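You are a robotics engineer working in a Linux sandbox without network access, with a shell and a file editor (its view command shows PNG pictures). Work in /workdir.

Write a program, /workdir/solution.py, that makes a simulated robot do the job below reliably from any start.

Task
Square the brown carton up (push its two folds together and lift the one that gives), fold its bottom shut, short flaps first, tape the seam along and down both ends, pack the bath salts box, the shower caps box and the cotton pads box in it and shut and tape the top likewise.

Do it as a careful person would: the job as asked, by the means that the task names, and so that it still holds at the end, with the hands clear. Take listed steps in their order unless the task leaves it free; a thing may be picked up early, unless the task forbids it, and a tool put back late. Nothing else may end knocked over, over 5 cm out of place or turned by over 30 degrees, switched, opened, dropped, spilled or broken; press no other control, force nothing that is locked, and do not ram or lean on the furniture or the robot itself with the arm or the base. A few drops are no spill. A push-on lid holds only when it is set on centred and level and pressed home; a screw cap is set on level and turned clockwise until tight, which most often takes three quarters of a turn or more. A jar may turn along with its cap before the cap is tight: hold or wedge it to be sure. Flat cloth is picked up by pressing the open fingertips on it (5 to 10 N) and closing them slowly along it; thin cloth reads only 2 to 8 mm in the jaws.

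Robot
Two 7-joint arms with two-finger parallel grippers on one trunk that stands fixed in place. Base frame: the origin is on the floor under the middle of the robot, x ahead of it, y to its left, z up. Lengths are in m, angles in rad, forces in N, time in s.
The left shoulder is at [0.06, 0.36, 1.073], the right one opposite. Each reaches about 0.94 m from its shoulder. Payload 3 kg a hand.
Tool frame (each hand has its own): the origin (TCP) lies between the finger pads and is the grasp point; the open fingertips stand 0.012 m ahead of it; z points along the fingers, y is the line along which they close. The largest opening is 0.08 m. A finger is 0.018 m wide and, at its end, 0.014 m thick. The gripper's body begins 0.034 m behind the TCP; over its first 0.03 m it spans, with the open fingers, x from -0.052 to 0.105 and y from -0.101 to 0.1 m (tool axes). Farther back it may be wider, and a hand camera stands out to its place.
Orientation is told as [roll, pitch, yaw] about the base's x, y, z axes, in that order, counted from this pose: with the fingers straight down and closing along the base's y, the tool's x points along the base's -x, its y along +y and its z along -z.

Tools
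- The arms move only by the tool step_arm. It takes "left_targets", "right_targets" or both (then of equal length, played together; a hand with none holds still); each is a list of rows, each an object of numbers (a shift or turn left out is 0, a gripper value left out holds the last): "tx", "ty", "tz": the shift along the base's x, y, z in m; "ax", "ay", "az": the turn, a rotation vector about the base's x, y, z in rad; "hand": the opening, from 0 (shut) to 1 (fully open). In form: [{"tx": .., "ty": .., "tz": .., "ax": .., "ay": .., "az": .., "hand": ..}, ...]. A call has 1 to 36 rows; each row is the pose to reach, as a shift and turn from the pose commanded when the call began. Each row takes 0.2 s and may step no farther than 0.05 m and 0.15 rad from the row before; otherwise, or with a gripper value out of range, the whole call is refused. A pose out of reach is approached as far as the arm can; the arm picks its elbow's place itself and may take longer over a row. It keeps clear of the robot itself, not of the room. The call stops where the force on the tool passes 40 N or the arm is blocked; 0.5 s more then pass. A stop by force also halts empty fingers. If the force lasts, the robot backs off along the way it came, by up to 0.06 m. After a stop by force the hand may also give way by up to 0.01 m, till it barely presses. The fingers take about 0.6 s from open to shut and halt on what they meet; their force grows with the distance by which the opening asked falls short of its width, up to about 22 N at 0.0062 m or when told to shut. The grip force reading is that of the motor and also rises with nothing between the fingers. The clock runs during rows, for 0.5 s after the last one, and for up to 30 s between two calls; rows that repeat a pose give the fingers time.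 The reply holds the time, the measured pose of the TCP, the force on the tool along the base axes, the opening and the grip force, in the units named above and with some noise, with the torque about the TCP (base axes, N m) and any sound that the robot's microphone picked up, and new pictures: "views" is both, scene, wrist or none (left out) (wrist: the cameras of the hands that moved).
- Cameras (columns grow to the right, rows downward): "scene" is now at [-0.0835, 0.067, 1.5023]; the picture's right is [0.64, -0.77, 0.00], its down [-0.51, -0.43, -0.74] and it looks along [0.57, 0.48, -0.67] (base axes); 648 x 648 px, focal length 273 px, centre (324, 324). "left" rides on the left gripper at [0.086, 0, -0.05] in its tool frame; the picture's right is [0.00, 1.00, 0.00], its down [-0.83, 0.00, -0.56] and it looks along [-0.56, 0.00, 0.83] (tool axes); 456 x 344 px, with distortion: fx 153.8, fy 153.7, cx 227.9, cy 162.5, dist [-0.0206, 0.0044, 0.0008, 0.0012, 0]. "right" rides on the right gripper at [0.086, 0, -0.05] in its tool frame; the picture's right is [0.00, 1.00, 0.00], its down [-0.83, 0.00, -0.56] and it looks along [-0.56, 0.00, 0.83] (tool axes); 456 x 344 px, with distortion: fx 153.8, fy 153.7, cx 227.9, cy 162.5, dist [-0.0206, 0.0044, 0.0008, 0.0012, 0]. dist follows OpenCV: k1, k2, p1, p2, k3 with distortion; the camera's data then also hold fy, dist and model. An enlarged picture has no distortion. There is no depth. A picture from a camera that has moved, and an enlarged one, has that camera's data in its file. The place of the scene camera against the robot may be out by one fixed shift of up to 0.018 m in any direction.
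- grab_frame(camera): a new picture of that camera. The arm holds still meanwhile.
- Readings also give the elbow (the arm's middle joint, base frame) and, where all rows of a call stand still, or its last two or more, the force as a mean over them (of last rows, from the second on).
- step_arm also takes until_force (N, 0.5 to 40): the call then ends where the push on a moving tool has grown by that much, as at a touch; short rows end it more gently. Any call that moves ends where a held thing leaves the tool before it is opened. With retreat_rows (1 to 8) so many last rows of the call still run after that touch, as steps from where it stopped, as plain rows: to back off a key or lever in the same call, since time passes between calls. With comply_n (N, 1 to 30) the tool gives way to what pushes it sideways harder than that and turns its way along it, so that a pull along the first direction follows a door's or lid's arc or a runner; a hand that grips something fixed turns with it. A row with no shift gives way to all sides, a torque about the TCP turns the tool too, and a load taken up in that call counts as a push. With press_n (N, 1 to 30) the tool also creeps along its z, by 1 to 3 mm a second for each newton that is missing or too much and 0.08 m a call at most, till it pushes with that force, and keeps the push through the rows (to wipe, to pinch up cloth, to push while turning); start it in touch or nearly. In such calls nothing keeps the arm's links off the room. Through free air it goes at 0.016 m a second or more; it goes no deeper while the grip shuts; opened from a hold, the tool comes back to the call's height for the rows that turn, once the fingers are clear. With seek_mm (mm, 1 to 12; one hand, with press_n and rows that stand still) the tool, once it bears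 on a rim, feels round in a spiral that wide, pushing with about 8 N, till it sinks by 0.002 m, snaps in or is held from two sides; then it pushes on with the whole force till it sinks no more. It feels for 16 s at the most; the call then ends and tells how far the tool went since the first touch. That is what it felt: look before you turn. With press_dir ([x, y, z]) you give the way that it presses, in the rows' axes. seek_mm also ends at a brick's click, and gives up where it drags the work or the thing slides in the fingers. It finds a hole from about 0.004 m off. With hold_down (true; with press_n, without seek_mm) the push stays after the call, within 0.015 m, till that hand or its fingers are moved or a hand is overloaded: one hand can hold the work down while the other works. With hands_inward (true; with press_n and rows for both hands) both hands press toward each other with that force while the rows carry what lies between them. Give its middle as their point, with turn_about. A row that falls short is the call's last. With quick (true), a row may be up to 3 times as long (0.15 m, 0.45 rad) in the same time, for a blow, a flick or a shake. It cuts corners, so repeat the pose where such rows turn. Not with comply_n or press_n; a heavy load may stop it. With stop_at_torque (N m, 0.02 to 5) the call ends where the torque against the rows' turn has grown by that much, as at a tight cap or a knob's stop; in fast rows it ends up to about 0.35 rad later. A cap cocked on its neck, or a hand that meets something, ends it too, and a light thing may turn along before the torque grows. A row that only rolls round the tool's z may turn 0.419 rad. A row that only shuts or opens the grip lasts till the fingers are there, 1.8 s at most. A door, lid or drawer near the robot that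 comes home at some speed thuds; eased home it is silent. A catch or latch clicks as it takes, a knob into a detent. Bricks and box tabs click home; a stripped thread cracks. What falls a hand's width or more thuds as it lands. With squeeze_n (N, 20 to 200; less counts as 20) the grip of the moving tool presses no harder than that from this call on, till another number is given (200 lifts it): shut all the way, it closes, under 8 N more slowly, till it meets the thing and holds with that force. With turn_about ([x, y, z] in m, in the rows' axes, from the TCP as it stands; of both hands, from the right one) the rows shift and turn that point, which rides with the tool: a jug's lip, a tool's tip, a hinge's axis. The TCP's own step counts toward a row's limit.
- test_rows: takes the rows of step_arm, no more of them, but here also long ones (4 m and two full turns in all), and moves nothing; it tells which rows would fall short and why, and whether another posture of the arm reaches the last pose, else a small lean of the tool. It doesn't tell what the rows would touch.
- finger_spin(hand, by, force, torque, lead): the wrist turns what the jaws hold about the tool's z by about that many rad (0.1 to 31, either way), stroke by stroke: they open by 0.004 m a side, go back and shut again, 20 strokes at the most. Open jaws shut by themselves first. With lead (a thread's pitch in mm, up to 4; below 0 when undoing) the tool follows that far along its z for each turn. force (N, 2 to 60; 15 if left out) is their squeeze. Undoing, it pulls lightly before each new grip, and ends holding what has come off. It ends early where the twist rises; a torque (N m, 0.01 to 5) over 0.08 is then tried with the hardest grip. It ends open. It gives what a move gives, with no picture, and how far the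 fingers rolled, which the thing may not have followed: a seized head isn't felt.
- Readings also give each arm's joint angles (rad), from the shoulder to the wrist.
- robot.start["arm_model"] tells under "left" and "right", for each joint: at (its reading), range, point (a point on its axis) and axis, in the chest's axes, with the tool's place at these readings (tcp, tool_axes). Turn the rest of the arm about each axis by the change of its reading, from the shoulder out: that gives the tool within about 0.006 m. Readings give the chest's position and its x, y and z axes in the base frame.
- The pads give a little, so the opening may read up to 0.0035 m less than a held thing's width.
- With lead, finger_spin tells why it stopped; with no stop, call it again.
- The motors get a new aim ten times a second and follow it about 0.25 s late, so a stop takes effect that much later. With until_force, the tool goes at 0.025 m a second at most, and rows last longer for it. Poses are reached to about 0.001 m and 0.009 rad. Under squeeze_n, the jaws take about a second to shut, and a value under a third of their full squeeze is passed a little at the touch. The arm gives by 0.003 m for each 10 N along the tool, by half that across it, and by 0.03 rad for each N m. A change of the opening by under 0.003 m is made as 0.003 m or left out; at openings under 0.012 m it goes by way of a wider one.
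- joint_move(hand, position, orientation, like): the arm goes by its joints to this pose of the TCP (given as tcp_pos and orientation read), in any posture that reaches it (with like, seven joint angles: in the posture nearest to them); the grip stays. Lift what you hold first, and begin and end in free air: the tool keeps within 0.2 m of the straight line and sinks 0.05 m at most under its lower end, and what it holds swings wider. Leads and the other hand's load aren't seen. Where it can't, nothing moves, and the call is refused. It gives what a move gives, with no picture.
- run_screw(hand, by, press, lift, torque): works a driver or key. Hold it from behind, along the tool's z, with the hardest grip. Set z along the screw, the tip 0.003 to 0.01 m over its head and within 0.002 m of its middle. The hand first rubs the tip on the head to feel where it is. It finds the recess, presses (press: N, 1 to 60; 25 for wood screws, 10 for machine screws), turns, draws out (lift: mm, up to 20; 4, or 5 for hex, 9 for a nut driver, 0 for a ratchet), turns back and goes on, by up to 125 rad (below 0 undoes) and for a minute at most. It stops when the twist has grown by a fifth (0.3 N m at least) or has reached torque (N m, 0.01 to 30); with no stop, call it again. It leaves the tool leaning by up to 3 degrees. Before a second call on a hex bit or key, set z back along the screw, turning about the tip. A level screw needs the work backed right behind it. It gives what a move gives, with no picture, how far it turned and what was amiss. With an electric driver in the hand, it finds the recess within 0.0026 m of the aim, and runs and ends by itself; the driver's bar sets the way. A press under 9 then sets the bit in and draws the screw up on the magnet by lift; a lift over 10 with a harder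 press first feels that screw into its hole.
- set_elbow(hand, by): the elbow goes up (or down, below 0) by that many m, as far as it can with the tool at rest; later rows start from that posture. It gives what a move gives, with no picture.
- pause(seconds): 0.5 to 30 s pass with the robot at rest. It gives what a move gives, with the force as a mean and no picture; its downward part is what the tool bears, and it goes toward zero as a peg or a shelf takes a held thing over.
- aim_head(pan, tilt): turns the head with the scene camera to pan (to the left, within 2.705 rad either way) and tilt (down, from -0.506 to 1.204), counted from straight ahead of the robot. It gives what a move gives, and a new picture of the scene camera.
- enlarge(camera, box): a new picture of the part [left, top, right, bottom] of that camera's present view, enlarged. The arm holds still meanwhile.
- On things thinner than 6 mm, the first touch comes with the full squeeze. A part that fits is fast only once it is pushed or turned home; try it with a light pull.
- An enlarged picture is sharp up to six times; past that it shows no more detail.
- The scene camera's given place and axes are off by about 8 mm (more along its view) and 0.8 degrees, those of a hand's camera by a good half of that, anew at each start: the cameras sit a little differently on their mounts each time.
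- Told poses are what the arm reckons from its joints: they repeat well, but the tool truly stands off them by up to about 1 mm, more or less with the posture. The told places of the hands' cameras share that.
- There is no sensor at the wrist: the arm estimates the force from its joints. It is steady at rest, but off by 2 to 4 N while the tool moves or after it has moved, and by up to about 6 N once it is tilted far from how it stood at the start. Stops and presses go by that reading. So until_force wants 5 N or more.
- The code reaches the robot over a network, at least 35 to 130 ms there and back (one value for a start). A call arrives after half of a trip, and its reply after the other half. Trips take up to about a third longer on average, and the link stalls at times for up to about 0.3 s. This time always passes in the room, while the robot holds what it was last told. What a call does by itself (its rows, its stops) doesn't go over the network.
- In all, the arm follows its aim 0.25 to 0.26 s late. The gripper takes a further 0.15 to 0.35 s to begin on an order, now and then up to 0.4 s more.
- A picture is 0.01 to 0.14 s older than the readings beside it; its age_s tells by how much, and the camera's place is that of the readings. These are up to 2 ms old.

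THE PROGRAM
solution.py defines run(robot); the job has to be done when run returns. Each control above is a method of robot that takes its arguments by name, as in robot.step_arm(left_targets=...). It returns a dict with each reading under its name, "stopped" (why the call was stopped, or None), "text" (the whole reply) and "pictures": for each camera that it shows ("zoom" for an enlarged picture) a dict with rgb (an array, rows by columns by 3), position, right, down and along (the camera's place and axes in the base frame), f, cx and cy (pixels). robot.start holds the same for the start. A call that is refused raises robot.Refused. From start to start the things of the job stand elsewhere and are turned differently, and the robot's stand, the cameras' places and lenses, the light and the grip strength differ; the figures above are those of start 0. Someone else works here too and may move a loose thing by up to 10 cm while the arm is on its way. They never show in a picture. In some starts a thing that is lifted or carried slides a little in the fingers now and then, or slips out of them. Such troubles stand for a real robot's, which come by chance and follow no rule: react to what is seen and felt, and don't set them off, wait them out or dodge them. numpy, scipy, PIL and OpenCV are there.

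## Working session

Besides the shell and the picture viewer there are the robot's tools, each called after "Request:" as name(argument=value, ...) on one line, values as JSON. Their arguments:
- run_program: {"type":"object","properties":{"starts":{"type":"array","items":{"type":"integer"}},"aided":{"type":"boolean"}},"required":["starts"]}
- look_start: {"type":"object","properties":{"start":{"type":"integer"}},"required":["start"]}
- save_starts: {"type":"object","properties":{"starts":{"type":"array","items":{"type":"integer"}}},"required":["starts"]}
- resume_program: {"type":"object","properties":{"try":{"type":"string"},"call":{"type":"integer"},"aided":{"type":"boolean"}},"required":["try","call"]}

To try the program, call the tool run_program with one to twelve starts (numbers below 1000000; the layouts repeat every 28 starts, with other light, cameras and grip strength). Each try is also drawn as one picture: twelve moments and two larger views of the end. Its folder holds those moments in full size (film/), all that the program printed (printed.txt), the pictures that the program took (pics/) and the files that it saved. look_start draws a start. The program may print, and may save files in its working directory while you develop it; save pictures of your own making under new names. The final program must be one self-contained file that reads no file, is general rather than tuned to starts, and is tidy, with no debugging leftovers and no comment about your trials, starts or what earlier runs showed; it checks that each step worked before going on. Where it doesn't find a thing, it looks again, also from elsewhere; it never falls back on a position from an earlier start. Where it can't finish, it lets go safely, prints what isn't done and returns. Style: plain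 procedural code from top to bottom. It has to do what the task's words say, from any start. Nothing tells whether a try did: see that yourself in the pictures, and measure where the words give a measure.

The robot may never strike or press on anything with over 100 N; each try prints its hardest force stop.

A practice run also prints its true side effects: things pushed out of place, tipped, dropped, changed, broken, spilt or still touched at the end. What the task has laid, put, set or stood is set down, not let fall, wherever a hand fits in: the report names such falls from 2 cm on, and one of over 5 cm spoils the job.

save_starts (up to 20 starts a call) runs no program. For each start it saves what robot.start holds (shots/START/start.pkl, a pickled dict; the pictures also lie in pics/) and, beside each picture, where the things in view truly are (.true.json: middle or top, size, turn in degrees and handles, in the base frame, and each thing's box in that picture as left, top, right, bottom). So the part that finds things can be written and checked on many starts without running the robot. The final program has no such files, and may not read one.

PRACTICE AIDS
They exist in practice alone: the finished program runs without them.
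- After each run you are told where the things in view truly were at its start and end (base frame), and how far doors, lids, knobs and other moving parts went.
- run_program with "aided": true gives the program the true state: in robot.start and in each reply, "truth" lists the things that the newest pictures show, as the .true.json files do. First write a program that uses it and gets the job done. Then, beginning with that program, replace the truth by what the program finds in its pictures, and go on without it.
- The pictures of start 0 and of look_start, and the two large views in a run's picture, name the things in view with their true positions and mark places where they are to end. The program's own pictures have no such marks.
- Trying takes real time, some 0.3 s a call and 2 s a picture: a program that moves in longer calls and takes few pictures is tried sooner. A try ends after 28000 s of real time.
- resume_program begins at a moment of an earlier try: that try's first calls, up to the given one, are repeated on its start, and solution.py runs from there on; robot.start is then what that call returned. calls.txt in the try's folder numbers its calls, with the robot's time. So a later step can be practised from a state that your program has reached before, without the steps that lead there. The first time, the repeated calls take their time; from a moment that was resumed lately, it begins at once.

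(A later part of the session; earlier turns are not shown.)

Request:
run_program(starts=[140,142,144,149,150,151,152,153,154,155,156,168])

```text
start 140: the program ran to its end; ended at 811 s after 381 calls; force stops 0; side effects: none; picture: runs/118_start140/film.png
truly, at the start (base frame, m): brown carton middle [0.727, -0.165, 0.74], turned -96.0 degrees; bath salts box middle [0.736, 0.06, 0.763], turned -44.0 degrees; brown carton inside top [0.685, -0.161, 0.812], turned -96.0 degrees; shower caps box middle [0.703, 0.252, 0.754], turned -98.0 degrees; cotton pads box middle [0.927, 0.142, 0.765], turned -1.0 degrees; brown carton back bottom flap middle [0.63, -0.296, 0.749], turned to 0.0 degrees (shut 90.0, open 0.0); brown carton back wall middle [0.713, -0.304, 0.749], turned to 178.0 degrees (shut 90.0, open 0.0); brown carton front bottom flap middle [0.643, -0.157, 0.74], turned to 0.0 degrees (shut 90.0, open 0.0); brown carton back top flap middle [0.797, -0.312, 0.749], turned to 0.0 degrees (shut 90.0, open 0.0); brown carton left bottom flap middle [0.651, -0.122, 0.746], turned to 0.0 degrees (shut 90.0, open 0.0); brown carton left wall middle [0.73, -0.13, 0.746], turned to 2.0 degrees (shut 90.0, open 0.0); brown carton front top flap middle [0.81, -0.173, 0.74], turned to 0.0 degrees (shut 90.0, open 0.0); red tape gun middle [0.801, -0.534, 0.767], turned 3.0 degrees; brown carton left top flap middle [0.81, -0.138, 0.746], turned to 0.0 degrees (shut 90.0, open 0.0)
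truly, at the end (base frame, m): brown carton middle [0.643, -0.069, 0.788], turned -180.0 degrees; shower caps box middle [0.69, -0.001, 0.811], turned 0.0 degrees; cotton pads box middle [0.595, -0.001, 0.772], turned -178.0 degrees; brown carton back top flap middle [0.637, 0.039, 0.836], turned to 90.3 degrees (shut 90.0, open 0.0); brown carton back wall middle [0.636, 0.075, 0.788], turned to 92.7 degrees (shut 90.0, open 0.0); brown carton front top flap middle [0.643, -0.033, 0.836], turned to 90.3 degrees (shut 90.0, open 0.0)
truly, parts that move: brown carton back bottom flap turns from 90 (shut) to 0 (open) degrees: 0 at the start, 0 to 90.4 on the way, 90 at the end; brown carton back wall turns from 90 (shut) to 0 (open) degrees: 178 at the start, 47.3 to 178 on the way, 92.7 at the end; brown carton front bottom flap turns from 90 (shut) to 0 (open) degrees: 0 at the start, -0.5 to 90.5 on the way, 90 at the end; brown carton back top flap turns from 90 (shut) to 0 (open) degrees: 0 at the start, -88.9 to 90.3 on the way, 90.3 at the end; brown carton left bottom flap turns from 90 (shut) to 0 (open) degrees: 0 at the start, 0 to 155.2 on the way, 89.7 at the end; brown carton left wall turns from 90 (shut) to 0 (open) degrees: 2 at the start, 2 to 132.7 on the way, 87.3 at the end; brown carton front top flap turns from 90 (shut) to 0 (open) degrees: 0 at the start, -68.3 to 90.3 on the way, 90.3 at the end; brown carton left top flap turns from 90 (shut) to 0 (open) degrees: 0 at the start, 0 to 93.3 on the way, 90 at the end
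46 pick_box:777<park_box:785<make_room:810<run:1489 | stopped in row 2 (left hand): the held thing left the tool; the commanded pose is now the measured one []
255 put_in:1419<pack:1437<run:1489<<module>:75 | stopped in row 3 (left hand): the held thing left the tool; the commanded pose is now the measured one []
The carton is packed, and taped at the bottom and the top.

start 142: the program ran to its end; ended at 940 s after 462 calls; force stops 0; side effects: none; picture: runs/118_start142/film.png
truly, at the start (base frame, m): brown carton middle [0.578, -0.24, 0.747], turned -95.0 degrees; bath salts box middle [0.841, -0.175, 0.77], turned -87.0 degrees; brown carton inside top [0.536, -0.236, 0.818], turned -95.0 degrees; shower caps box middle [0.742, -0.001, 0.761], turned 63.0 degrees; cotton pads box middle [0.752, -0.13, 0.772], turned 44.0 degrees; brown carton back bottom flap middle [0.482, -0.372, 0.755], turned to 0.0 degrees (shut 90.0, open 0.0); brown carton back wall middle [0.565, -0.379, 0.755], turned to 178.0 degrees (shut 90.0, open 0.0); brown carton front bottom flap middle [0.494, -0.233, 0.747], turned to 0.0 degrees (shut 90.0, open 0.0); brown carton left bottom flap middle [0.501, -0.198, 0.753], turned to 0.0 degrees (shut 90.0, open 0.0); brown carton back top flap middle [0.649, -0.387, 0.755], turned to 0.0 degrees (shut 90.0, open 0.0); brown carton left wall middle [0.581, -0.205, 0.753], turned to 2.0 degrees (shut 90.0, open 0.0); brown carton front top flap middle [0.661, -0.247, 0.747], turned to 0.0 degrees (shut 90.0, open 0.0); brown carton left top flap middle [0.66, -0.212, 0.753], turned to 0.0 degrees (shut 90.0, open 0.0)
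truly, at the end (base frame, m): brown carton middle [0.613, -0.025, 0.795], turned 5.0 degrees; shower caps box middle [0.672, -0.088, 0.818], turned -176.0 degrees; cotton pads box middle [0.576, -0.103, 0.779], turned -176.0 degrees; brown carton front top flap middle [0.616, -0.061, 0.843], turned to 90.3 degrees (shut 90.0, open 0.0)
truly, parts that move: brown carton back bottom flap turns from 90 (shut) to 0 (open) degrees: 0 at the start, 0 to 90.4 on the way, 90 at the end; brown carton back wall turns from 90 (shut) to 0 (open) degrees: 178 at the start, 46.5 to 178 on the way, 92.8 at the end; brown carton front bottom flap turns from 90 (shut) to 0 (open) degrees: 0 at the start, -0.4 to 90.5 on the way, 90 at the end; brown carton left bottom flap turns from 90 (shut) to 0 (open) degrees: 0 at the start, 0 to 155.8 on the way, 89.7 at the end; brown carton back top flap turns from 90 (shut) to 0 (open) degrees: 0 at the start, -88.3 to 90.3 on the way, 90.3 at the end; brown carton left wall turns from 90 (shut) to 0 (open) degrees: 2 at the start, 2 to 133.5 on the way, 87.2 at the end; brown carton front top flap turns from 90 (shut) to 0 (open) degrees: 0 at the start, -88.8 to 90.3 on the way, 90.3 at the end; brown carton left top flap turns from 90 (shut) to 0 (open) degrees: 0 at the start, 0 to 116.5 on the way, 90 at the end
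177 lay_strip:1263<tape:1320<run:1489<<module>:75 | stopped in row 4 (right hand): the held thing left the tool; the commanded pose is now the measured one []
197 lay_strip:1266<tape:1320<run:1489<<module>:75 |  ['heard: thud']
440 put_gun_down:1214<tape:1322<run:1489<<module>:75 | stopped in row 29 (right hand): the held thing left the tool; the commanded pose is now the measured one []
The carton is packed, and taped at the bottom and the top.

start 144: the program ran to its end; ended at 442 s after 241 calls; force stops 1, the hardest at 62 N; side effects: none; picture: runs/118_start144/film.png
truly, at the start (base frame, m): bath salts box middle [0.608, -0.108, 0.772], turned -98.0 degrees; brown carton inside top [0.637, -0.318, 0.82], turned -115.0 degrees; shower caps box middle [0.728, -0.003, 0.763], turned 4.0 degrees; cotton pads box middle [0.849, -0.218, 0.774], turned 169.0 degrees; brown carton back bottom flap middle [0.539, -0.427, 0.757], turned to 0.0 degrees (shut 90.0, open 0.0); brown carton right bottom flap middle [0.528, -0.46, 0.751], turned to -0.0 degrees (shut 90.0, open 0.0); brown carton back wall middle [0.615, -0.463, 0.757], turned to 178.0 degrees (shut 90.0, open 0.0); brown carton front bottom flap middle [0.599, -0.3, 0.749], turned to 0.0 degrees (shut 90.0, open 0.0); brown carton left bottom flap middle [0.617, -0.27, 0.755], turned to 0.0 degrees (shut 90.0, open 0.0)
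truly, at the end (base frame, m): brown carton middle [0.613, -0.049, 0.866], turned -175.0 degrees; bath salts box middle [0.596, 0.24, 0.772], turned -11.0 degrees; brown carton inside top [0.619, -0.12, 0.908], turned -175.0 degrees; shower caps box middle [0.705, 0.225, 0.763], turned -11.0 degrees; cotton pads box middle [0.815, 0.2, 0.774], turned 169.0 degrees; red tape gun middle [0.492, -0.286, 0.788], turned -14.0 degrees
truly, parts that move: brown carton back bottom flap turns from 90 (shut) to 0 (open) degrees: 0 at the start, 0 to 90.3 on the way, 90.3 at the end; brown carton right bottom flap turns from 90 (shut) to 0 (open) degrees: -0 at the start, -0 to 160.2 on the way, 96.6 at the end; brown carton back wall turns from 90 (shut) to 0 (open) degrees: 178 at the start, 47 to 178 on the way, 91.2 at the end; brown carton front bottom flap turns from 90 (shut) to 0 (open) degrees: 0 at the start, -0.3 to 90.4 on the way, 90.4 at the end; brown carton left bottom flap turns from 90 (shut) to 0 (open) degrees: 0 at the start, 0 to 151 on the way, 91.1 at the end; brown carton left wall turns from 90 (shut) to 0 (open) degrees: 2 at the start, 2 to 133 on the way, 88.8 at the end; brown carton left top flap turns from 90 (shut) to 0 (open) degrees: 0 at the start, 0 to 0 on the way, 0 at the end; brown carton front top flap turns from 90 (shut) to 0 (open) degrees: 0 at the start, 0 to 1.1 on the way, 1 at the end
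60 pick_box:777<park_box:785<make_room:810<run:1489 | stopped in row 2 (left hand): the held thing left the tool; the commanded pose is now the measured one []
100 pick_box:777<park_box:785<make_room:810<run:1489 | stopped in row 2 (left hand): the held thing left the tool; the commanded pose is now the measured one []
219 put_gun_down:1214<tape:1322<run:1489<<module>:75 | stopped in row 36 (right hand): the held thing left the tool; the commanded pose is now the measured one ['heard: thud']
237 drag:689<drag_clear:714<recover_gun:1177 | stopped in row 4 (right hand): the force on the tool passed its limit at 62 N (the readings are from after the stop); the commande []
Given up: stopped in row 4 (right hand): the force on the tool passed its limit at 62 N (the readings are from after the stop); the commanded pose is now the measured one. Not done: tape the bottom; turn the carton over; pack the three boxes; fold the top shut; tape the top; leave the tape gun where it was.

start 149: the program ran to its end; ended at 736 s after 354 calls; force stops 0; side effects: none; picture: runs/118_start149/film.png
truly, at the start (base frame, m): bath salts box middle [0.504, 0.248, 0.764], turned -14.0 degrees; brown carton inside top [0.679, 0.119, 0.813], turned -85.0 degrees; shower caps box middle [0.565, 0.379, 0.755], turned 73.0 degrees; cotton pads box middle [0.725, 0.338, 0.766], turned -99.0 degrees; brown carton back bottom flap middle [0.649, -0.024, 0.75], turned to 0.0 degrees (shut 90.0, open 0.0); brown carton right bottom flap middle [0.656, -0.059, 0.743], turned to -0.0 degrees (shut 90.0, open 0.0); brown carton front bottom flap middle [0.637, 0.115, 0.741], turned to 0.0 degrees (shut 90.0, open 0.0); brown carton back wall middle [0.733, -0.017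, 0.75], turned to 178.0 degrees (shut 90.0, open 0.0); brown carton left bottom flap middle [0.638, 0.151, 0.747], turned to 0.0 degrees (shut 90.0, open 0.0); red tape gun middle [0.739, -0.3, 0.768], turned 34.0 degrees; brown carton left wall middle [0.718, 0.157, 0.747], turned to 2.0 degrees (shut 90.0, open 0.0); brown carton back top flap middle [0.816, -0.01, 0.75], turned to 0.0 degrees (shut 90.0, open 0.0)
truly, at the end (base frame, m): brown carton middle [0.619, 0.051, 0.789], turned 178.0 degrees; bath salts box middle [0.672, 0.119, 0.771], turned -1.0 degrees; shower caps box middle [0.67, 0.124, 0.812], turned 179.0 degrees; cotton pads box middle [0.574, 0.123, 0.773], turned 178.0 degrees; red tape gun middle [0.74, -0.299, 0.768], turned 34.0 degrees; brown carton back top flap middle [0.616, 0.159, 0.837], turned to 90.3 degrees (shut 90.0, open 0.0); brown carton front top flap middle [0.62, 0.086, 0.837], turned to 90.3 degrees (shut 90.0, open 0.0); brown carton right top flap middle [0.547, 0.126, 0.833], turned to 90.0 degrees (shut 90.0, open 0.0)
truly, parts that move: brown carton back bottom flap turns from 90 (shut) to 0 (open) degrees: 0 at the start, 0 to 90.5 on the way, 90 at the end; brown carton right bottom flap turns from 90 (shut) to 0 (open) degrees: -0 at the start, -0 to 159 on the way, 89.7 at the end; brown carton front bottom flap turns from 90 (shut) to 0 (open) degrees: 0 at the start, -0.3 to 90.4 on the way, 90 at the end; brown carton back wall turns from 90 (shut) to 0 (open) degrees: 178 at the start, 45.8 to 178 on the way, 92.7 at the end; brown carton left bottom flap turns from 90 (shut) to 0 (open) degrees: 0 at the start, 0 to 154.5 on the way, 89.7 at the end; brown carton left wall turns from 90 (shut) to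 0 (open) degrees: 2 at the start, 2 to 134.2 on the way, 87.3 at the end; brown carton back top flap turns from 90 (shut) to 0 (open) degrees: 0 at the start, -88.7 to 90.3 on the way, 90.3 at the end; brown carton left top flap turns from 90 (shut) to 0 (open) degrees: 0 at the start, 0 to 93.2 on the way, 90 at the end
74 pick_box:777<park_box:785<make_room:810<run:1489 | stopped in row 2 (left hand): the held thing left the tool; the commanded pose is now the measured one []
The carton is packed, and taped at the bottom and the top.

start 150: the program ran to its end; ended at 726 s after 346 calls; force stops 0; side effects: none; picture: runs/118_start150/film.png
truly, at the start (base frame, m): brown carton middle [0.609, -0.102, 0.738], turned -110.0 degrees; bath salts box middle [0.546, 0.114, 0.761], turned -6.0 degrees; brown carton inside top [0.569, -0.088, 0.81], turned -110.0 degrees; shower caps box middle [0.7, 0.113, 0.752], turned 104.0 degrees; cotton pads box middle [0.467, -0.004, 0.763], turned -143.0 degrees; brown carton back top flap middle [0.64, -0.262, 0.747], turned to 0.0 degrees (shut 90.0, open 0.0); brown carton back wall middle [0.561, -0.233, 0.747], turned to 178.0 degrees (shut 90.0, open 0.0); brown carton back bottom flap middle [0.482, -0.205, 0.747], turned to 0.0 degrees (shut 90.0, open 0.0); red tape gun middle [0.66, -0.457, 0.765], turned 25.0 degrees; brown carton front top flap middle [0.687, -0.13, 0.738], turned to 0.0 degrees (shut 90.0, open 0.0); brown carton left top flap middle [0.696, -0.096, 0.744], turned to 0.0 degrees (shut 90.0, open 0.0); brown carton left wall middle [0.62, -0.069, 0.744], turned to 2.0 degrees (shut 90.0, open 0.0); brown carton front bottom flap middle [0.53, -0.073, 0.738], turned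 to 0.0 degrees (shut 90.0, open 0.0); brown carton left bottom flap middle [0.545, -0.042, 0.744], turned to 0.0 degrees (shut 90.0, open 0.0)
truly, at the end (base frame, m): brown carton middle [0.634, -0.071, 0.786], turned 179.0 degrees; bath salts box middle [0.684, -0.003, 0.768], turned -2.0 degrees; shower caps box middle [0.683, 0.005, 0.809], turned 178.0 degrees; cotton pads box middle [0.589, -0.003, 0.77], turned 0.0 degrees; red tape gun middle [0.657, -0.454, 0.765], turned 25.0 degrees; brown carton back top flap middle [0.63, 0.037, 0.834], turned to 90.3 degrees (shut 90.0, open 0.0); brown carton front top flap middle [0.635, -0.036, 0.834], turned to 90.3 degrees (shut 90.0, open 0.0); brown carton back wall middle [0.631, 0.072, 0.786], turned to 92.8 degrees (shut 90.0, open 0.0)
truly, parts that move: brown carton back top flap turns from 90 (shut) to 0 (open) degrees: 0 at the start, -88.8 to 90.3 on the way, 90.3 at the end; brown carton back wall turns from 90 (shut) to 0 (open) degrees: 178 at the start, 47 to 178 on the way, 92.8 at the end; brown carton back bottom flap turns from 90 (shut) to 0 (open) degrees: 0 at the start, 0 to 90.5 on the way, 90 at the end; brown carton front top flap turns from 90 (shut) to 0 (open) degrees: 0 at the start, -66.5 to 90.3 on the way, 90.3 at the end; brown carton left top flap turns from 90 (shut) to 0 (open) degrees: 0 at the start, 0 to 93.4 on the way, 90 at the end; brown carton left wall turns from 90 (shut) to 0 (open) degrees: 2 at the start, 2 to 133 on the way, 87.2 at the end; brown carton front bottom flap turns from 90 (shut) to 0 (open) degrees: 0 at the start, -0.5 to 90.4 on the way, 90 at the end; brown carton left bottom flap turns from 90 (shut) to 0 (open) degrees: 0 at the start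, 0 to 150.5 on the way, 89.7 at the end
The carton is packed, and taped at the bottom and the top.

start 151: the program ran to its end; ended at 784 s after 387 calls; force stops 0; side effects: none; picture: runs/118_start151/film.png
truly, at the start (base frame, m): bath salts box middle [0.608, -0.138, 0.772], turned 16.0 degrees; brown carton inside top [0.656, -0.31, 0.82], turned -135.0 degrees; shower caps box middle [0.623, -0.012, 0.763], turned 57.0 degrees; cotton pads box middle [0.763, -0.087, 0.774], turned -67.0 degrees; brown carton right bottom flap middle [0.506, -0.407, 0.751], turned to -0.0 degrees (shut 90.0, open 0.0); brown carton back bottom flap middle [0.528, -0.38, 0.758], turned to 0.0 degrees (shut 90.0, open 0.0); brown carton back wall middle [0.587, -0.439, 0.758], turned to 178.0 degrees (shut 90.0, open 0.0); brown carton back top flap middle [0.647, -0.498, 0.758], turned to 0.0 degrees (shut 90.0, open 0.0); brown carton front bottom flap middle [0.626, -0.28, 0.749], turned to 0.0 degrees (shut 90.0, open 0.0); brown carton left bottom flap middle [0.654, -0.258, 0.755], turned to 0.0 degrees (shut 90.0, open 0.0); brown carton left wall middle [0.71, -0.315, 0.755], turned to 2.0 degrees (shut 90.0, open 0.0); red tape gun middle [0.588, -0.716, 0.776], turned 13.0 degrees; brown carton front top flap middle [0.745, -0.398, 0.749], turned to 0.0 degrees (shut 90.0, open 0.0)
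truly, at the end (base frame, m): brown carton middle [0.622, -0.017, 0.866], turned -176.0 degrees; bath salts box middle [0.68, 0.22, 0.772], turned -8.0 degrees; brown carton inside top [0.626, -0.089, 0.908], turned -176.0 degrees; shower caps box middle [0.568, 0.241, 0.763], turned -8.0 degrees; cotton pads box middle [0.79, 0.196, 0.774], turned -8.0 degrees
truly, parts that move: brown carton right bottom flap turns from 90 (shut) to 0 (open) degrees: -0 at the start, -0 to 156.8 on the way, 94.4 at the end; brown carton back bottom flap turns from 90 (shut) to 0 (open) degrees: 0 at the start, 0 to 90.4 on the way, 90.3 at the end; brown carton back wall turns from 90 (shut) to 0 (open) degrees: 178 at the start, 46.7 to 178 on the way, 91.4 at the end; brown carton back top flap turns from 90 (shut) to 0 (open) degrees: 0 at the start, 0 to 1.6 on the way, 1 at the end; brown carton front bottom flap turns from 90 (shut) to 0 (open) degrees: 0 at the start, 0 to 90.5 on the way, 90.5 at the end; brown carton left bottom flap turns from 90 (shut) to 0 (open) degrees: 0 at the start, 0 to 156.5 on the way, 94 at the end; brown carton left wall turns from 90 (shut) to 0 (open) degrees: 2 at the start, 2 to 133.3 on the way, 88.6 at the end; brown carton front top flap turns from 90 (shut) to 0 (open) degrees: 0 at the start, 0 to 1.4 on the way, 1.4 at the end
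200 put_gun_down:1214<tape:1322<run:1489<<module>:75 | stopped in row 14 (right hand): the held thing left the tool; the commanded pose is now the measured one []
Given up: the tape gun cannot be brought back. Not done: tape the bottom; turn the carton over; pack the three boxes; fold the top shut; tape the top; leave the tape gun where it was.

start 152: the program ran to its end; ended at 762 s after 365 calls; force stops 0; side effects: none; picture: runs/118_start152/film.png
truly, at the start (base frame, m): brown carton middle [0.625, -0.21, 0.751], turned -95.0 degrees; bath salts box middle [0.671, 0.048, 0.774], turned 170.0 degrees; brown carton inside top [0.583, -0.206, 0.823], turned -95.0 degrees; shower caps box middle [0.756, -0.065, 0.765], turned 151.0 degrees; cotton pads box middle [0.77, 0.115, 0.776], turned -156.0 degrees; brown carton back bottom flap middle [0.53, -0.342, 0.76], turned to 0.0 degrees (shut 90.0, open 0.0); brown carton front bottom flap middle [0.541, -0.203, 0.751], turned to 0.0 degrees (shut 90.0, open 0.0); brown carton left bottom flap middle [0.548, -0.168, 0.757], turned to 0.0 degrees (shut 90.0, open 0.0); brown carton back wall middle [0.614, -0.349, 0.76], turned to 178.0 degrees (shut 90.0, open 0.0); brown carton left wall middle [0.628, -0.175, 0.757], turned to 2.0 degrees (shut 90.0, open 0.0); brown carton back top flap middle [0.697, -0.356, 0.76], turned to 0.0 degrees (shut 90.0, open 0.0); brown carton front top flap middle [0.709, -0.217, 0.751], turned to 0.0 degrees (shut 90.0, open 0.0); red tape gun middle [0.596, -0.544, 0.778], turned 19.0 degrees; brown carton left top flap middle [0.708, -0.181, 0.757], turned to 0.0 degrees (shut 90.0, open 0.0)
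truly, at the end (base frame, m): brown carton middle [0.632, -0.069, 0.799], turned -180.0 degrees; bath salts box middle [0.681, 0.003, 0.781], turned -180.0 degrees; shower caps box middle [0.68, -0.004, 0.822], turned -179.0 degrees; cotton pads box middle [0.581, 0.0, 0.783], turned 0.0 degrees; red tape gun middle [0.597, -0.541, 0.778], turned 19.0 degrees; brown carton back top flap middle [0.625, 0.039, 0.847], turned to 90.3 degrees (shut 90.0, open 0.0); brown carton back wall middle [0.625, 0.075, 0.799], turned to 92.6 degrees (shut 90.0, open 0.0); brown carton front top flap middle [0.632, -0.033, 0.847], turned to 90.3 degrees (shut 90.0, open 0.0)
truly, parts that move: brown carton back bottom flap turns from 90 (shut) to 0 (open) degrees: 0 at the start, 0 to 90.5 on the way, 90 at the end; brown carton front bottom flap turns from 90 (shut) to 0 (open) degrees: 0 at the start, -0.2 to 90.4 on the way, 90 at the end; brown carton left bottom flap turns from 90 (shut) to 0 (open) degrees: 0 at the start, 0 to 152.3 on the way, 89.7 at the end; brown carton back wall turns from 90 (shut) to 0 (open) degrees: 178 at the start, 46.7 to 178 on the way, 92.6 at the end; brown carton left wall turns from 90 (shut) to 0 (open) degrees: 2 at the start, 2 to 133.3 on the way, 87.4 at the end; brown carton back top flap turns from 90 (shut) to 0 (open) degrees: 0 at the start, -88.3 to 90.3 on the way, 90.3 at the end; brown carton front top flap turns from 90 (shut) to 0 (open) degrees: 0 at the start, -88.6 to 90.3 on the way, 90.3 at the end; brown carton left top flap turns from 90 (shut) to 0 (open) degrees: 0 at the start, 0 to 93.2 on the way, 90 at the end
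The carton is packed, and taped at the bottom and the top.

start 153: the program ran to its end; ended at 719 s after 342 calls; force stops 0; side effects: none; picture: runs/118_start153/film.png
truly, at the start (base frame, m): brown carton middle [0.657, -0.141, 0.733], turned -77.0 degrees; bath salts box middle [0.578, 0.057, 0.756], turned -108.0 degrees; brown carton inside top [0.616, -0.151, 0.804], turned -77.0 degrees; shower caps box middle [0.668, 0.213, 0.747], turned -118.0 degrees; cotton pads box middle [0.684, 0.069, 0.758], turned 17.0 degrees; brown carton back bottom flap middle [0.608, -0.297, 0.741], turned to 0.0 degrees (shut 90.0, open 0.0); brown carton back wall middle [0.69, -0.277, 0.741], turned to 178.0 degrees (shut 90.0, open 0.0); brown carton front bottom flap middle [0.576, -0.161, 0.733], turned to 0.0 degrees (shut 90.0, open 0.0); brown carton left bottom flap middle [0.571, -0.126, 0.739], turned to 0.0 degrees (shut 90.0, open 0.0); brown carton back top flap middle [0.771, -0.258, 0.741], turned to 0.0 degrees (shut 90.0, open 0.0); brown carton left wall middle [0.649, -0.107, 0.739], turned to 2.0 degrees (shut 90.0, open 0.0); red tape gun middle [0.762, -0.513, 0.76], turned 34.0 degrees; brown carton front top flap middle [0.739, -0.122, 0.733], turned to 0.0 degrees (shut 90.0, open 0.0); brown carton left top flap middle [0.727, -0.088, 0.739], turned to 0.0 degrees (shut 90.0, open 0.0)
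truly, at the end (base frame, m): brown carton middle [0.633, -0.071, 0.781], turned 180.0 degrees; shower caps box middle [0.682, 0.002, 0.804], turned -1.0 degrees; cotton pads box middle [0.582, -0.002, 0.765], turned 179.0 degrees; red tape gun middle [0.758, -0.509, 0.76], turned 34.0 degrees; brown carton back top flap middle [0.627, 0.037, 0.829], turned to 90.3 degrees (shut 90.0, open 0.0); brown carton front top flap middle [0.633, -0.036, 0.829], turned to 90.3 degrees (shut 90.0, open 0.0)
truly, parts that move: brown carton back bottom flap turns from 90 (shut) to 0 (open) degrees: 0 at the start, 0 to 90.5 on the way, 90 at the end; brown carton back wall turns from 90 (shut) to 0 (open) degrees: 178 at the start, 47 to 178 on the way, 92.7 at the end; brown carton front bottom flap turns from 90 (shut) to 0 (open) degrees: 0 at the start, -0.1 to 90.4 on the way, 90 at the end; brown carton left bottom flap turns from 90 (shut) to 0 (open) degrees: 0 at the start, 0 to 153.2 on the way, 89.7 at the end; brown carton back top flap turns from 90 (shut) to 0 (open) degrees: 0 at the start, -88.3 to 90.3 on the way, 90.3 at the end; brown carton left wall turns from 90 (shut) to 0 (open) degrees: 2 at the start, 2 to 133 on the way, 87.3 at the end; brown carton front top flap turns from 90 (shut) to 0 (open) degrees: 0 at the start, -65.8 to 90.3 on the way, 90.3 at the end; brown carton left top flap turns from 90 (shut) to 0 (open) degrees: 0 at the start, 0 to 93.3 on the way, 90 at the end
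62 park_box:787<make_room:810<run:1489<<module>:75 | stopped in row 20 (left hand): the held thing left the tool; the commanded pose is now the measured one []
The carton is packed, and taped at the bottom and the top.

start 154: the program ran to its end; ended at 736 s after 357 calls; force stops 0; side effects: none; picture: runs/118_start154/film.png
truly, at the start (base frame, m): brown carton middle [0.659, -0.011, 0.737], turned -91.0 degrees; bath salts box middle [0.495, 0.181, 0.76], turned -110.0 degrees; brown carton inside top [0.617, -0.01, 0.809], turned -91.0 degrees; shower caps box middle [0.786, 0.263, 0.751], turned 165.0 degrees; cotton pads box middle [0.651, 0.192, 0.762], turned 157.0 degrees; brown carton back bottom flap middle [0.574, -0.15, 0.746], turned to 0.0 degrees (shut 90.0, open 0.0); brown carton back wall middle [0.658, -0.151, 0.746], turned to 178.0 degrees (shut 90.0, open 0.0); brown carton front bottom flap middle [0.575, -0.01, 0.737], turned to 0.0 degrees (shut 90.0, open 0.0); brown carton back top flap middle [0.741, -0.152, 0.746], turned to 0.0 degrees (shut 90.0, open 0.0); brown carton left bottom flap middle [0.579, 0.025, 0.744], turned to 0.0 degrees (shut 90.0, open 0.0); brown carton left wall middle [0.659, 0.024, 0.744], turned to 2.0 degrees (shut 90.0, open 0.0); brown carton front top flap middle [0.743, -0.012, 0.737], turned to 0.0 degrees (shut 90.0, open 0.0); brown carton left top flap middle [0.739, 0.024, 0.744], turned to 0.0 degrees (shut 90.0, open 0.0)
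truly, at the end (base frame, m): brown carton middle [0.635, -0.069, 0.785], turned -180.0 degrees; shower caps box middle [0.683, 0.005, 0.809], turned -179.0 degrees; cotton pads box middle [0.585, -0.001, 0.77], turned -1.0 degrees; red tape gun middle [0.763, -0.45, 0.764], turned 26.0 degrees; brown carton back top flap middle [0.628, 0.039, 0.833], turned to 90.3 degrees (shut 90.0, open 0.0); brown carton back wall middle [0.628, 0.075, 0.785], turned to 92.7 degrees (shut 90.0, open 0.0); brown carton front top flap middle [0.635, -0.033, 0.833], turned to 90.3 degrees (shut 90.0, open 0.0)
truly, parts that move: brown carton back bottom flap turns from 90 (shut) to 0 (open) degrees: 0 at the start, 0 to 90.4 on the way, 90 at the end; brown carton back wall turns from 90 (shut) to 0 (open) degrees: 178 at the start, 47 to 178 on the way, 92.7 at the end; brown carton front bottom flap turns from 90 (shut) to 0 (open) degrees: 0 at the start, -0.1 to 90.4 on the way, 90 at the end; brown carton back top flap turns from 90 (shut) to 0 (open) degrees: 0 at the start, -88.1 to 90.3 on the way, 90.3 at the end; brown carton left bottom flap turns from 90 (shut) to 0 (open) degrees: 0 at the start, 0 to 155 on the way, 89.7 at the end; brown carton left wall turns from 90 (shut) to 0 (open) degrees: 2 at the start, 2 to 133 on the way, 87.3 at the end; brown carton front top flap turns from 90 (shut) to 0 (open) degrees: 0 at the start, -65.1 to 90.3 on the way, 90.3 at the end; brown carton left top flap turns from 90 (shut) to 0 (open) degrees: 0 at the start, 0 to 93.2 on the way, 89.9 at the end
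229 put_in:1419<pack:1437<run:1489<<module>:75 | stopped in row 4 (left hand): the held thing left the tool; the commanded pose is now the measured one []
The carton is packed, and taped at the bottom and the top.

start 155: the program ran to its end; ended at 802 s after 392 calls; force stops 0; side effects: none; picture: runs/118_start155/film.png
truly, at the start (base frame, m): brown carton middle [0.718, -0.211, 0.741], turned -100.0 degrees; bath salts box middle [0.757, 0.215, 0.765], turned -137.0 degrees; brown carton inside top [0.676, -0.204, 0.813], turned -100.0 degrees; shower caps box middle [0.691, 0.049, 0.756], turned 39.0 degrees; cotton pads box middle [0.867, -0.006, 0.767], turned -70.0 degrees; brown carton back bottom flap middle [0.612, -0.335, 0.75], turned to 0.0 degrees (shut 90.0, open 0.0); brown carton back wall middle [0.694, -0.349, 0.75], turned to 178.0 degrees (shut 90.0, open 0.0); brown carton front bottom flap middle [0.635, -0.197, 0.741], turned to 0.0 degrees (shut 90.0, open 0.0); brown carton left bottom flap middle [0.645, -0.163, 0.748], turned to 0.0 degrees (shut 90.0, open 0.0); brown carton back top flap middle [0.777, -0.363, 0.75], turned to 0.0 degrees (shut 90.0, open 0.0); brown carton left wall middle [0.723, -0.177, 0.748], turned to 2.0 degrees (shut 90.0, open 0.0); brown carton front top flap middle [0.8, -0.225, 0.741], turned to 0.0 degrees (shut 90.0, open 0.0); brown carton left top flap middle [0.802, -0.19, 0.748], turned to 0.0 degrees (shut 90.0, open 0.0)
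truly, at the end (base frame, m): brown carton middle [0.702, 0.063, 0.789], turned -9.0 degrees; bath salts box middle [0.741, -0.019, 0.772], turned 170.0 degrees; shower caps box middle [0.739, -0.024, 0.813], turned -10.0 degrees; cotton pads box middle [0.642, -0.003, 0.774], turned 170.0 degrees; brown carton front top flap middle [0.696, 0.028, 0.837], turned to 90.3 degrees (shut 90.0, open 0.0); brown carton back top flap middle [0.685, -0.044, 0.837], turned to 90.3 degrees (shut 90.0, open 0.0)
truly, parts that move: brown carton back bottom flap turns from 90 (shut) to 0 (open) degrees: 0 at the start, 0 to 90.5 on the way, 90 at the end; brown carton back wall turns from 90 (shut) to 0 (open) degrees: 178 at the start, 47.2 to 178 on the way, 90.4 at the end; brown carton front bottom flap turns from 90 (shut) to 0 (open) degrees: 0 at the start, -0.1 to 90.4 on the way, 90 at the end; brown carton left bottom flap turns from 90 (shut) to 0 (open) degrees: 0 at the start, 0 to 151.2 on the way, 89.7 at the end; brown carton back top flap turns from 90 (shut) to 0 (open) degrees: 0 at the start, -88.3 to 90.3 on the way, 90.3 at the end; brown carton left wall turns from 90 (shut) to 0 (open) degrees: 2 at the start, 2 to 132.8 on the way, 89.6 at the end; brown carton front top flap turns from 90 (shut) to 0 (open) degrees: 0 at the start, -88.2 to 90.3 on the way, 90.3 at the end; brown carton left top flap turns from 90 (shut) to 0 (open) degrees: 0 at the start, 0 to 116.4 on the way, 90 at the end
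The carton is packed, and taped at the bottom and the top.

start 156: the program ran to its end; ended at 735 s after 350 calls; force stops 0; side effects: none; picture: runs/118_start156/film.png
truly, at the start (base frame, m): brown carton middle [0.693, -0.146, 0.752], turned -97.0 degrees; bath salts box middle [0.627, 0.09, 0.775], turned 158.0 degrees; brown carton inside top [0.652, -0.141, 0.823], turned -97.0 degrees; shower caps box middle [0.636, 0.223, 0.766], turned 13.0 degrees; cotton pads box middle [0.779, 0.185, 0.777], turned -93.0 degrees; brown carton back bottom flap middle [0.594, -0.276, 0.76], turned to 0.0 degrees (shut 90.0, open 0.0); brown carton front bottom flap middle [0.61, -0.137, 0.752], turned to 0.0 degrees (shut 90.0, open 0.0); brown carton left bottom flap middle [0.618, -0.102, 0.758], turned to 0.0 degrees (shut 90.0, open 0.0); brown carton back wall middle [0.677, -0.285, 0.76], turned to 178.0 degrees (shut 90.0, open 0.0); brown carton left wall middle [0.698, -0.112, 0.758], turned to 2.0 degrees (shut 90.0, open 0.0); brown carton back top flap middle [0.76, -0.295, 0.76], turned to 0.0 degrees (shut 90.0, open 0.0); brown carton front top flap middle [0.777, -0.156, 0.752], turned to 0.0 degrees (shut 90.0, open 0.0); brown carton left top flap middle [0.777, -0.121, 0.758], turned to 0.0 degrees (shut 90.0, open 0.0); red tape gun middle [0.72, -0.474, 0.779], turned 9.0 degrees
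truly, at the end (base frame, m): brown carton middle [0.633, -0.071, 0.8], turned 180.0 degrees; shower caps box middle [0.681, -0.005, 0.823], turned -1.0 degrees; cotton pads box middle [0.583, -0.001, 0.784], turned 179.0 degrees; red tape gun middle [0.717, -0.47, 0.779], turned 9.0 degrees; brown carton back top flap middle [0.627, 0.037, 0.848], turned to 90.3 degrees (shut 90.0, open 0.0); brown carton front top flap middle [0.633, -0.035, 0.848], turned to 90.3 degrees (shut 90.0, open 0.0); brown carton back wall middle [0.627, 0.073, 0.8], turned to 92.7 degrees (shut 90.0, open 0.0)
truly, parts that move: brown carton back bottom flap turns from 90 (shut) to 0 (open) degrees: 0 at the start, 0 to 90.4 on the way, 90 at the end; brown carton front bottom flap turns from 90 (shut) to 0 (open) degrees: 0 at the start, -0.4 to 90.5 on the way, 90 at the end; brown carton left bottom flap turns from 90 (shut) to 0 (open) degrees: 0 at the start, 0 to 157 on the way, 89.7 at the end; brown carton back wall turns from 90 (shut) to 0 (open) degrees: 178 at the start, 47 to 178 on the way, 92.7 at the end; brown carton left wall turns from 90 (shut) to 0 (open) degrees: 2 at the start, 2 to 133 on the way, 87.3 at the end; brown carton back top flap turns from 90 (shut) to 0 (open) degrees: 0 at the start, -88.4 to 90.3 on the way, 90.3 at the end; brown carton front top flap turns from 90 (shut) to 0 (open) degrees: 0 at the start, -67.2 to 90.3 on the way, 90.3 at the end; brown carton left top flap turns from 90 (shut) to 0 (open) degrees: 0 at the start, 0 to 93.3 on the way, 90 at the end
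The carton is packed, and taped at the bottom and the top.

start 168: the program ran to its end; ended at 298 s after 155 calls; force stops 0; side effects: none; picture: runs/118_start168/film.png
truly, at the start (base frame, m): bath salts box middle [0.736, 0.06, 0.766], turned -44.0 degrees; brown carton inside top [0.685, -0.161, 0.814], turned -96.0 degrees; shower caps box middle [0.703, 0.252, 0.757], turned -98.0 degrees; cotton pads box middle [0.927, 0.143, 0.768], turned -1.0 degrees; brown carton back bottom flap middle [0.63, -0.296, 0.751], turned to 0.0 degrees (shut 90.0, open 0.0); brown carton back wall middle [0.713, -0.304, 0.751], turned to 178.0 degrees (shut 90.0, open 0.0); brown carton front bottom flap middle [0.643, -0.156, 0.743], turned to 0.0 degrees (shut 90.0, open 0.0); brown carton left bottom flap middle [0.651, -0.122, 0.749], turned to 0.0 degrees (shut 90.0, open 0.0); brown carton left wall middle [0.73, -0.13, 0.749], turned to 2.0 degrees (shut 90.0, open 0.0); brown carton back top flap middle [0.797, -0.312, 0.751], turned to 0.0 degrees (shut 90.0, open 0.0); brown carton front top flap middle [0.81, -0.173, 0.743], turned to 0.0 degrees (shut 90.0, open 0.0); brown carton left top flap middle [0.81, -0.138, 0.749], turned to 0.0 degrees (shut 90.0, open 0.0); red tape gun middle [0.801, -0.534, 0.77], turned 3.0 degrees
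truly, at the end (base frame, m): brown carton middle [0.797, 0.082, 0.743], turned -54.0 degrees; bath salts box middle [0.699, 0.299, 0.766], turned 0.0 degrees; brown carton inside top [0.763, 0.057, 0.814], turned -54.0 degrees; shower caps box middle [0.641, 0.395, 0.757], turned -1.0 degrees; cotton pads box middle [0.753, 0.4, 0.768], turned 0.0 degrees
truly, parts that move: brown carton back bottom flap turns from 90 (shut) to 0 (open) degrees: 0 at the start, -0.3 to 0 on the way, -0.3 at the end; brown carton back wall turns from 90 (shut) to 0 (open) degrees: 178 at the start, 178 to 178 on the way, 178 at the end; brown carton front bottom flap turns from 90 (shut) to 0 (open) degrees: 0 at the start, 0 to 0 on the way, 0 at the end; brown carton left bottom flap turns from 90 (shut) to 0 (open) degrees: 0 at the start, 0 to 0.5 on the way, 0.1 at the end; brown carton left wall turns from 90 (shut) to 0 (open) degrees: 2 at the start, 2 to 2 on the way, 2 at the end; brown carton back top flap turns from 90 (shut) to 0 (open) degrees: 0 at the start, -0.1 to 0 on the way, -0.1 at the end; brown carton front top flap turns from 90 (shut) to 0 (open) degrees: 0 at the start, 0 to 0 on the way, 0 at the end; brown carton left top flap turns from 90 (shut) to 0 (open) degrees: 0 at the start, 0 to 0 on the way, 0 at the end
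Given up: the flat carton does not slide to the work spot. Not done: slide the flat carton to the spot; square the carton up; stand it bottom up; fold the bottom shut; tape the bottom; turn the carton over; pack the three boxes; fold the top shut; tape the top; leave the tape gun where it was.
```

```bash
cd /workdir && cp solution_115.py solution.py; sed -n 665,700p solution_115.py; sed -n 793,870p solution_115.py; ls runs/118_start168/pics | grep -v json | tr '\n' ' '
```

```text
    def usable(spot, gap):
        if max(stretch("left", apply(spot, 0.041 * X)), stretch("right", spot[:3, 3])) > REACH + 0.015:
            return False
        places = []
        while len(places) < len(BOXES) and (place := parking_place(spot, places, gap)) is not None:
            places.append(place)
        return len(places) == len(BOXES)

    def awkward(spot):
        return clearance(job.gun, spot) < 0.01, abs(heading(spot)) + 400 * np.linalg.norm(spot[:2, 3])

    job.gun = find_gun()
    for gap, room in itertools.product((0.115, 0.105, 0.095), (0.09, 0.08, 0.07, 0.06, 0.05)):
        spots = [nearest_spot(bearing, room) for bearing in range(-17, 18)]
        if spots := [spot for spot in spots if usable(spot, gap)]:
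            job.spot = min(spots, key=awkward)
            return
    raise Trouble("there is no room on the table where both hands reach")


def drag(hand, on, way):
    """Lower a hand to a pose where it presses lightly on a thing, slide that along a way and lift off."""
    for _ in range(3):
        move_one(hand, raised(on, 0.04), jaws=0.2)
        if move_one(hand, raised(on, 0.008), step=0.008, until_force=8):
            break
        if not move_one(hand, [on, on], step=CREEP, until_force=30):
            move_one(hand, shift(*way[:2]) @ on, step=0.005, until_force=30)
            break
        on = rigid(on[:3, 3], (turn(Z, 8 * SIDE[hand]) @ on)[:3, :3])       # a fingertip's edge has caught
    move_one(hand, raised(job.aim[hand], 0.04), step=0.012)


def drag_clear(hand, top, goal):
    """Slide a thing that has come to lie by the carton to a point, the hand's flat back to the carton."""
def make_room():
    """Move the boxes that lie in the way, close together or out of reach to the left of the spot."""
    def astray(name):
        box = job.boxes[name]
        return (apply(inverse(job.spot) @ box, block(BOXES[name]))[:, 1].min() < 0.262
                or stretch("left", box[:3, 3]) > REACH + 0.01
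                or np.linalg.norm(others(name) - box[:3, 3], axis=1).min() < 0.09 or hemmed_in(name))

    job.boxes = dict.fromkeys(BOXES)
    for _ in range(16):
        job.boxes = {name: find_box(name, box) for name, box in job.boxes.items()}
        if not any(map(astray, BOXES)):
            return
        name = min(filter(astray, BOXES), key=lambda one: (hemmed_in(one), stretch("left", job.boxes[one][:3, 3])))
        places = [parking_place(job.spot, others(name), gap) for gap in (0.11, 0.1, 0.094)]
        if places[-1] is None:
            break
        park_box(name, next(place for place in places if place is not None))
        job.boxes[name] = None
    raise Trouble("the boxes are still in the way")


def centre_blank():
    """Press on the flat carton and slide it to the spot, the fold that gives to the right."""
    goal = job.spot @ level(0, -SHORT / 2 - 0.015, 0, -90)
    blank = find_blank()
    for _ in range(8):
        yaw = wrap(heading(goal) - heading(blank))
        if np.linalg.norm(goal[:3, 3] - blank[:3, 3]) < 0.01 and abs(yaw) < 3:
            job.carton = blank @ shift(-SHORT / 2)
            return
        yaw = np.clip(yaw, -45, 45)
        start = level(*blank[:3, 3], heading(job.spot) - yaw / 2)
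        presses = {"left": tips(0, 0.1, BLANK[2] - 0.007, -90), "right": tips(0, -0.1, BLANK[2] - 0.005, 90)}
        if any(stretch(hand, (start @ press)[:3, 3]) > REACH for hand, press in presses.items()):
            yaw, presses = 0, {nearer_hand(blank[:3, 3]): tips(0, 0, BLANK[2] - 0.005)}
        slid = level(*goal[:3, 3], heading(start))
        way = [slid @ turn(Z, yaw * part) for part in np.linspace(0, 1, 6)]
        for poses, step in (([raised(start, 0.15), raised(start, 0.02)], 0.04), ([start], 0.005), (way, 0.015),
                            ([raised(way[-1], 0.03)], 0.01)):
            move(**{hand: [pose @ press for pose in poses] for hand, press in presses.items()}, jaws=0.5, step=step)
        stand_aside()
        blank = find_blank(goal)
    raise Trouble("the flat carton does not slide to the work spot")


# ---------------------------------------------------------------- setting the carton up

def at_fixed_fold(angle, push):
    """The left hand on the table against the fold that stays down; it leans away as the wall rises."""
    lean = np.interp(angle, (30, 84), (0, 35))
    height = 0.0025 + 2 * FINGER * sin(lean)
    wall = max(0.0, height - CARD - CARD * cos(angle)) * cos(angle) / sin(angle) - CARD * sin(angle)
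    return job.carton @ tips(wall + push - LONG / 2, 0, height, 0, lean) @ shift(FINGER)


def at_rising_fold(angle, push, press=0.0):
    """The open right hand with one fingertip's edge in the fold that gives and the other on the top panel."""
    fold = shift(LONG / 2 + SHORT * cos(angle) - push, 0, CARD + SHORT * sin(angle) - press)
    return job.carton @ fold @ turn(Y, np.interp(angle, (20, 60), (9, 3))) @ tips(-JAWS / 2, 0, 0, 90)


def open_blank(flat):
    """Push the two folds together, lift the one that gives and fold it well past square."""
    def hands(angle, push, press=0.0):
        return at_fixed_fold(angle, push), at_rising_fold(angle, push, press)

    def squeeze():
        return (force("right") - force("left")) @ job.carton[:3, 0] / 2

    move_both([[raised(pose, height) for pose in hands(flat, -0.012)] for height in (0.15, 0.06)], jaws=1)
    set_jaws("left", 0.4)
    if move_both([hands(flat, -0.012)], step=0.005, until_force=8):
        return False
    take_bearings(SIDE)
    move_both([hands(flat, -0.012), hands(flat, 0.014)], step=0.004)
    if squeeze() < 12:
        return False
000_left.png 000_right.png 000_scene.png 001_scene.png 003_zoom.png 004_zoom.png 007_zoom.png 008_zoom.png 010_zoom.png 011_zoom.png 013_zoom.png 014_zoom.png 017_zoom.png 018_zoom.png 020_zoom.png 021_zoom.png 026_scene.png 027_scene.png 028_zoom.png 033_zoom.png 034_scene.png 035_left.png 036_right.png 037_scene.png 038_zoom.png 039_scene.png 040_zoom.png 041_scene.png 042_zoom.png 043_scene.png 044_zoom.png 046_zoom.png 058_zoom.png 059_scene.png 060_zoom.png 061_zoom.png 063_zoom.png 075_scene.png 076_zoom.png 077_zoom.png 078_zoom.png 092_zoom.png 093_zoom.png 094_scene.png 095_zoom.png 097_zoom.png 108_zoom.png 109_zoom.png 110_scene.png 111_zoom.png 112_zoom.png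 113_scene.png 114_zoom.png 121_zoom.png 129_zoom.png 136_zoom.png 144_zoom.png 152_zoom.png 161_zoom.png 169_zoom.png 177_zoom.png 
```

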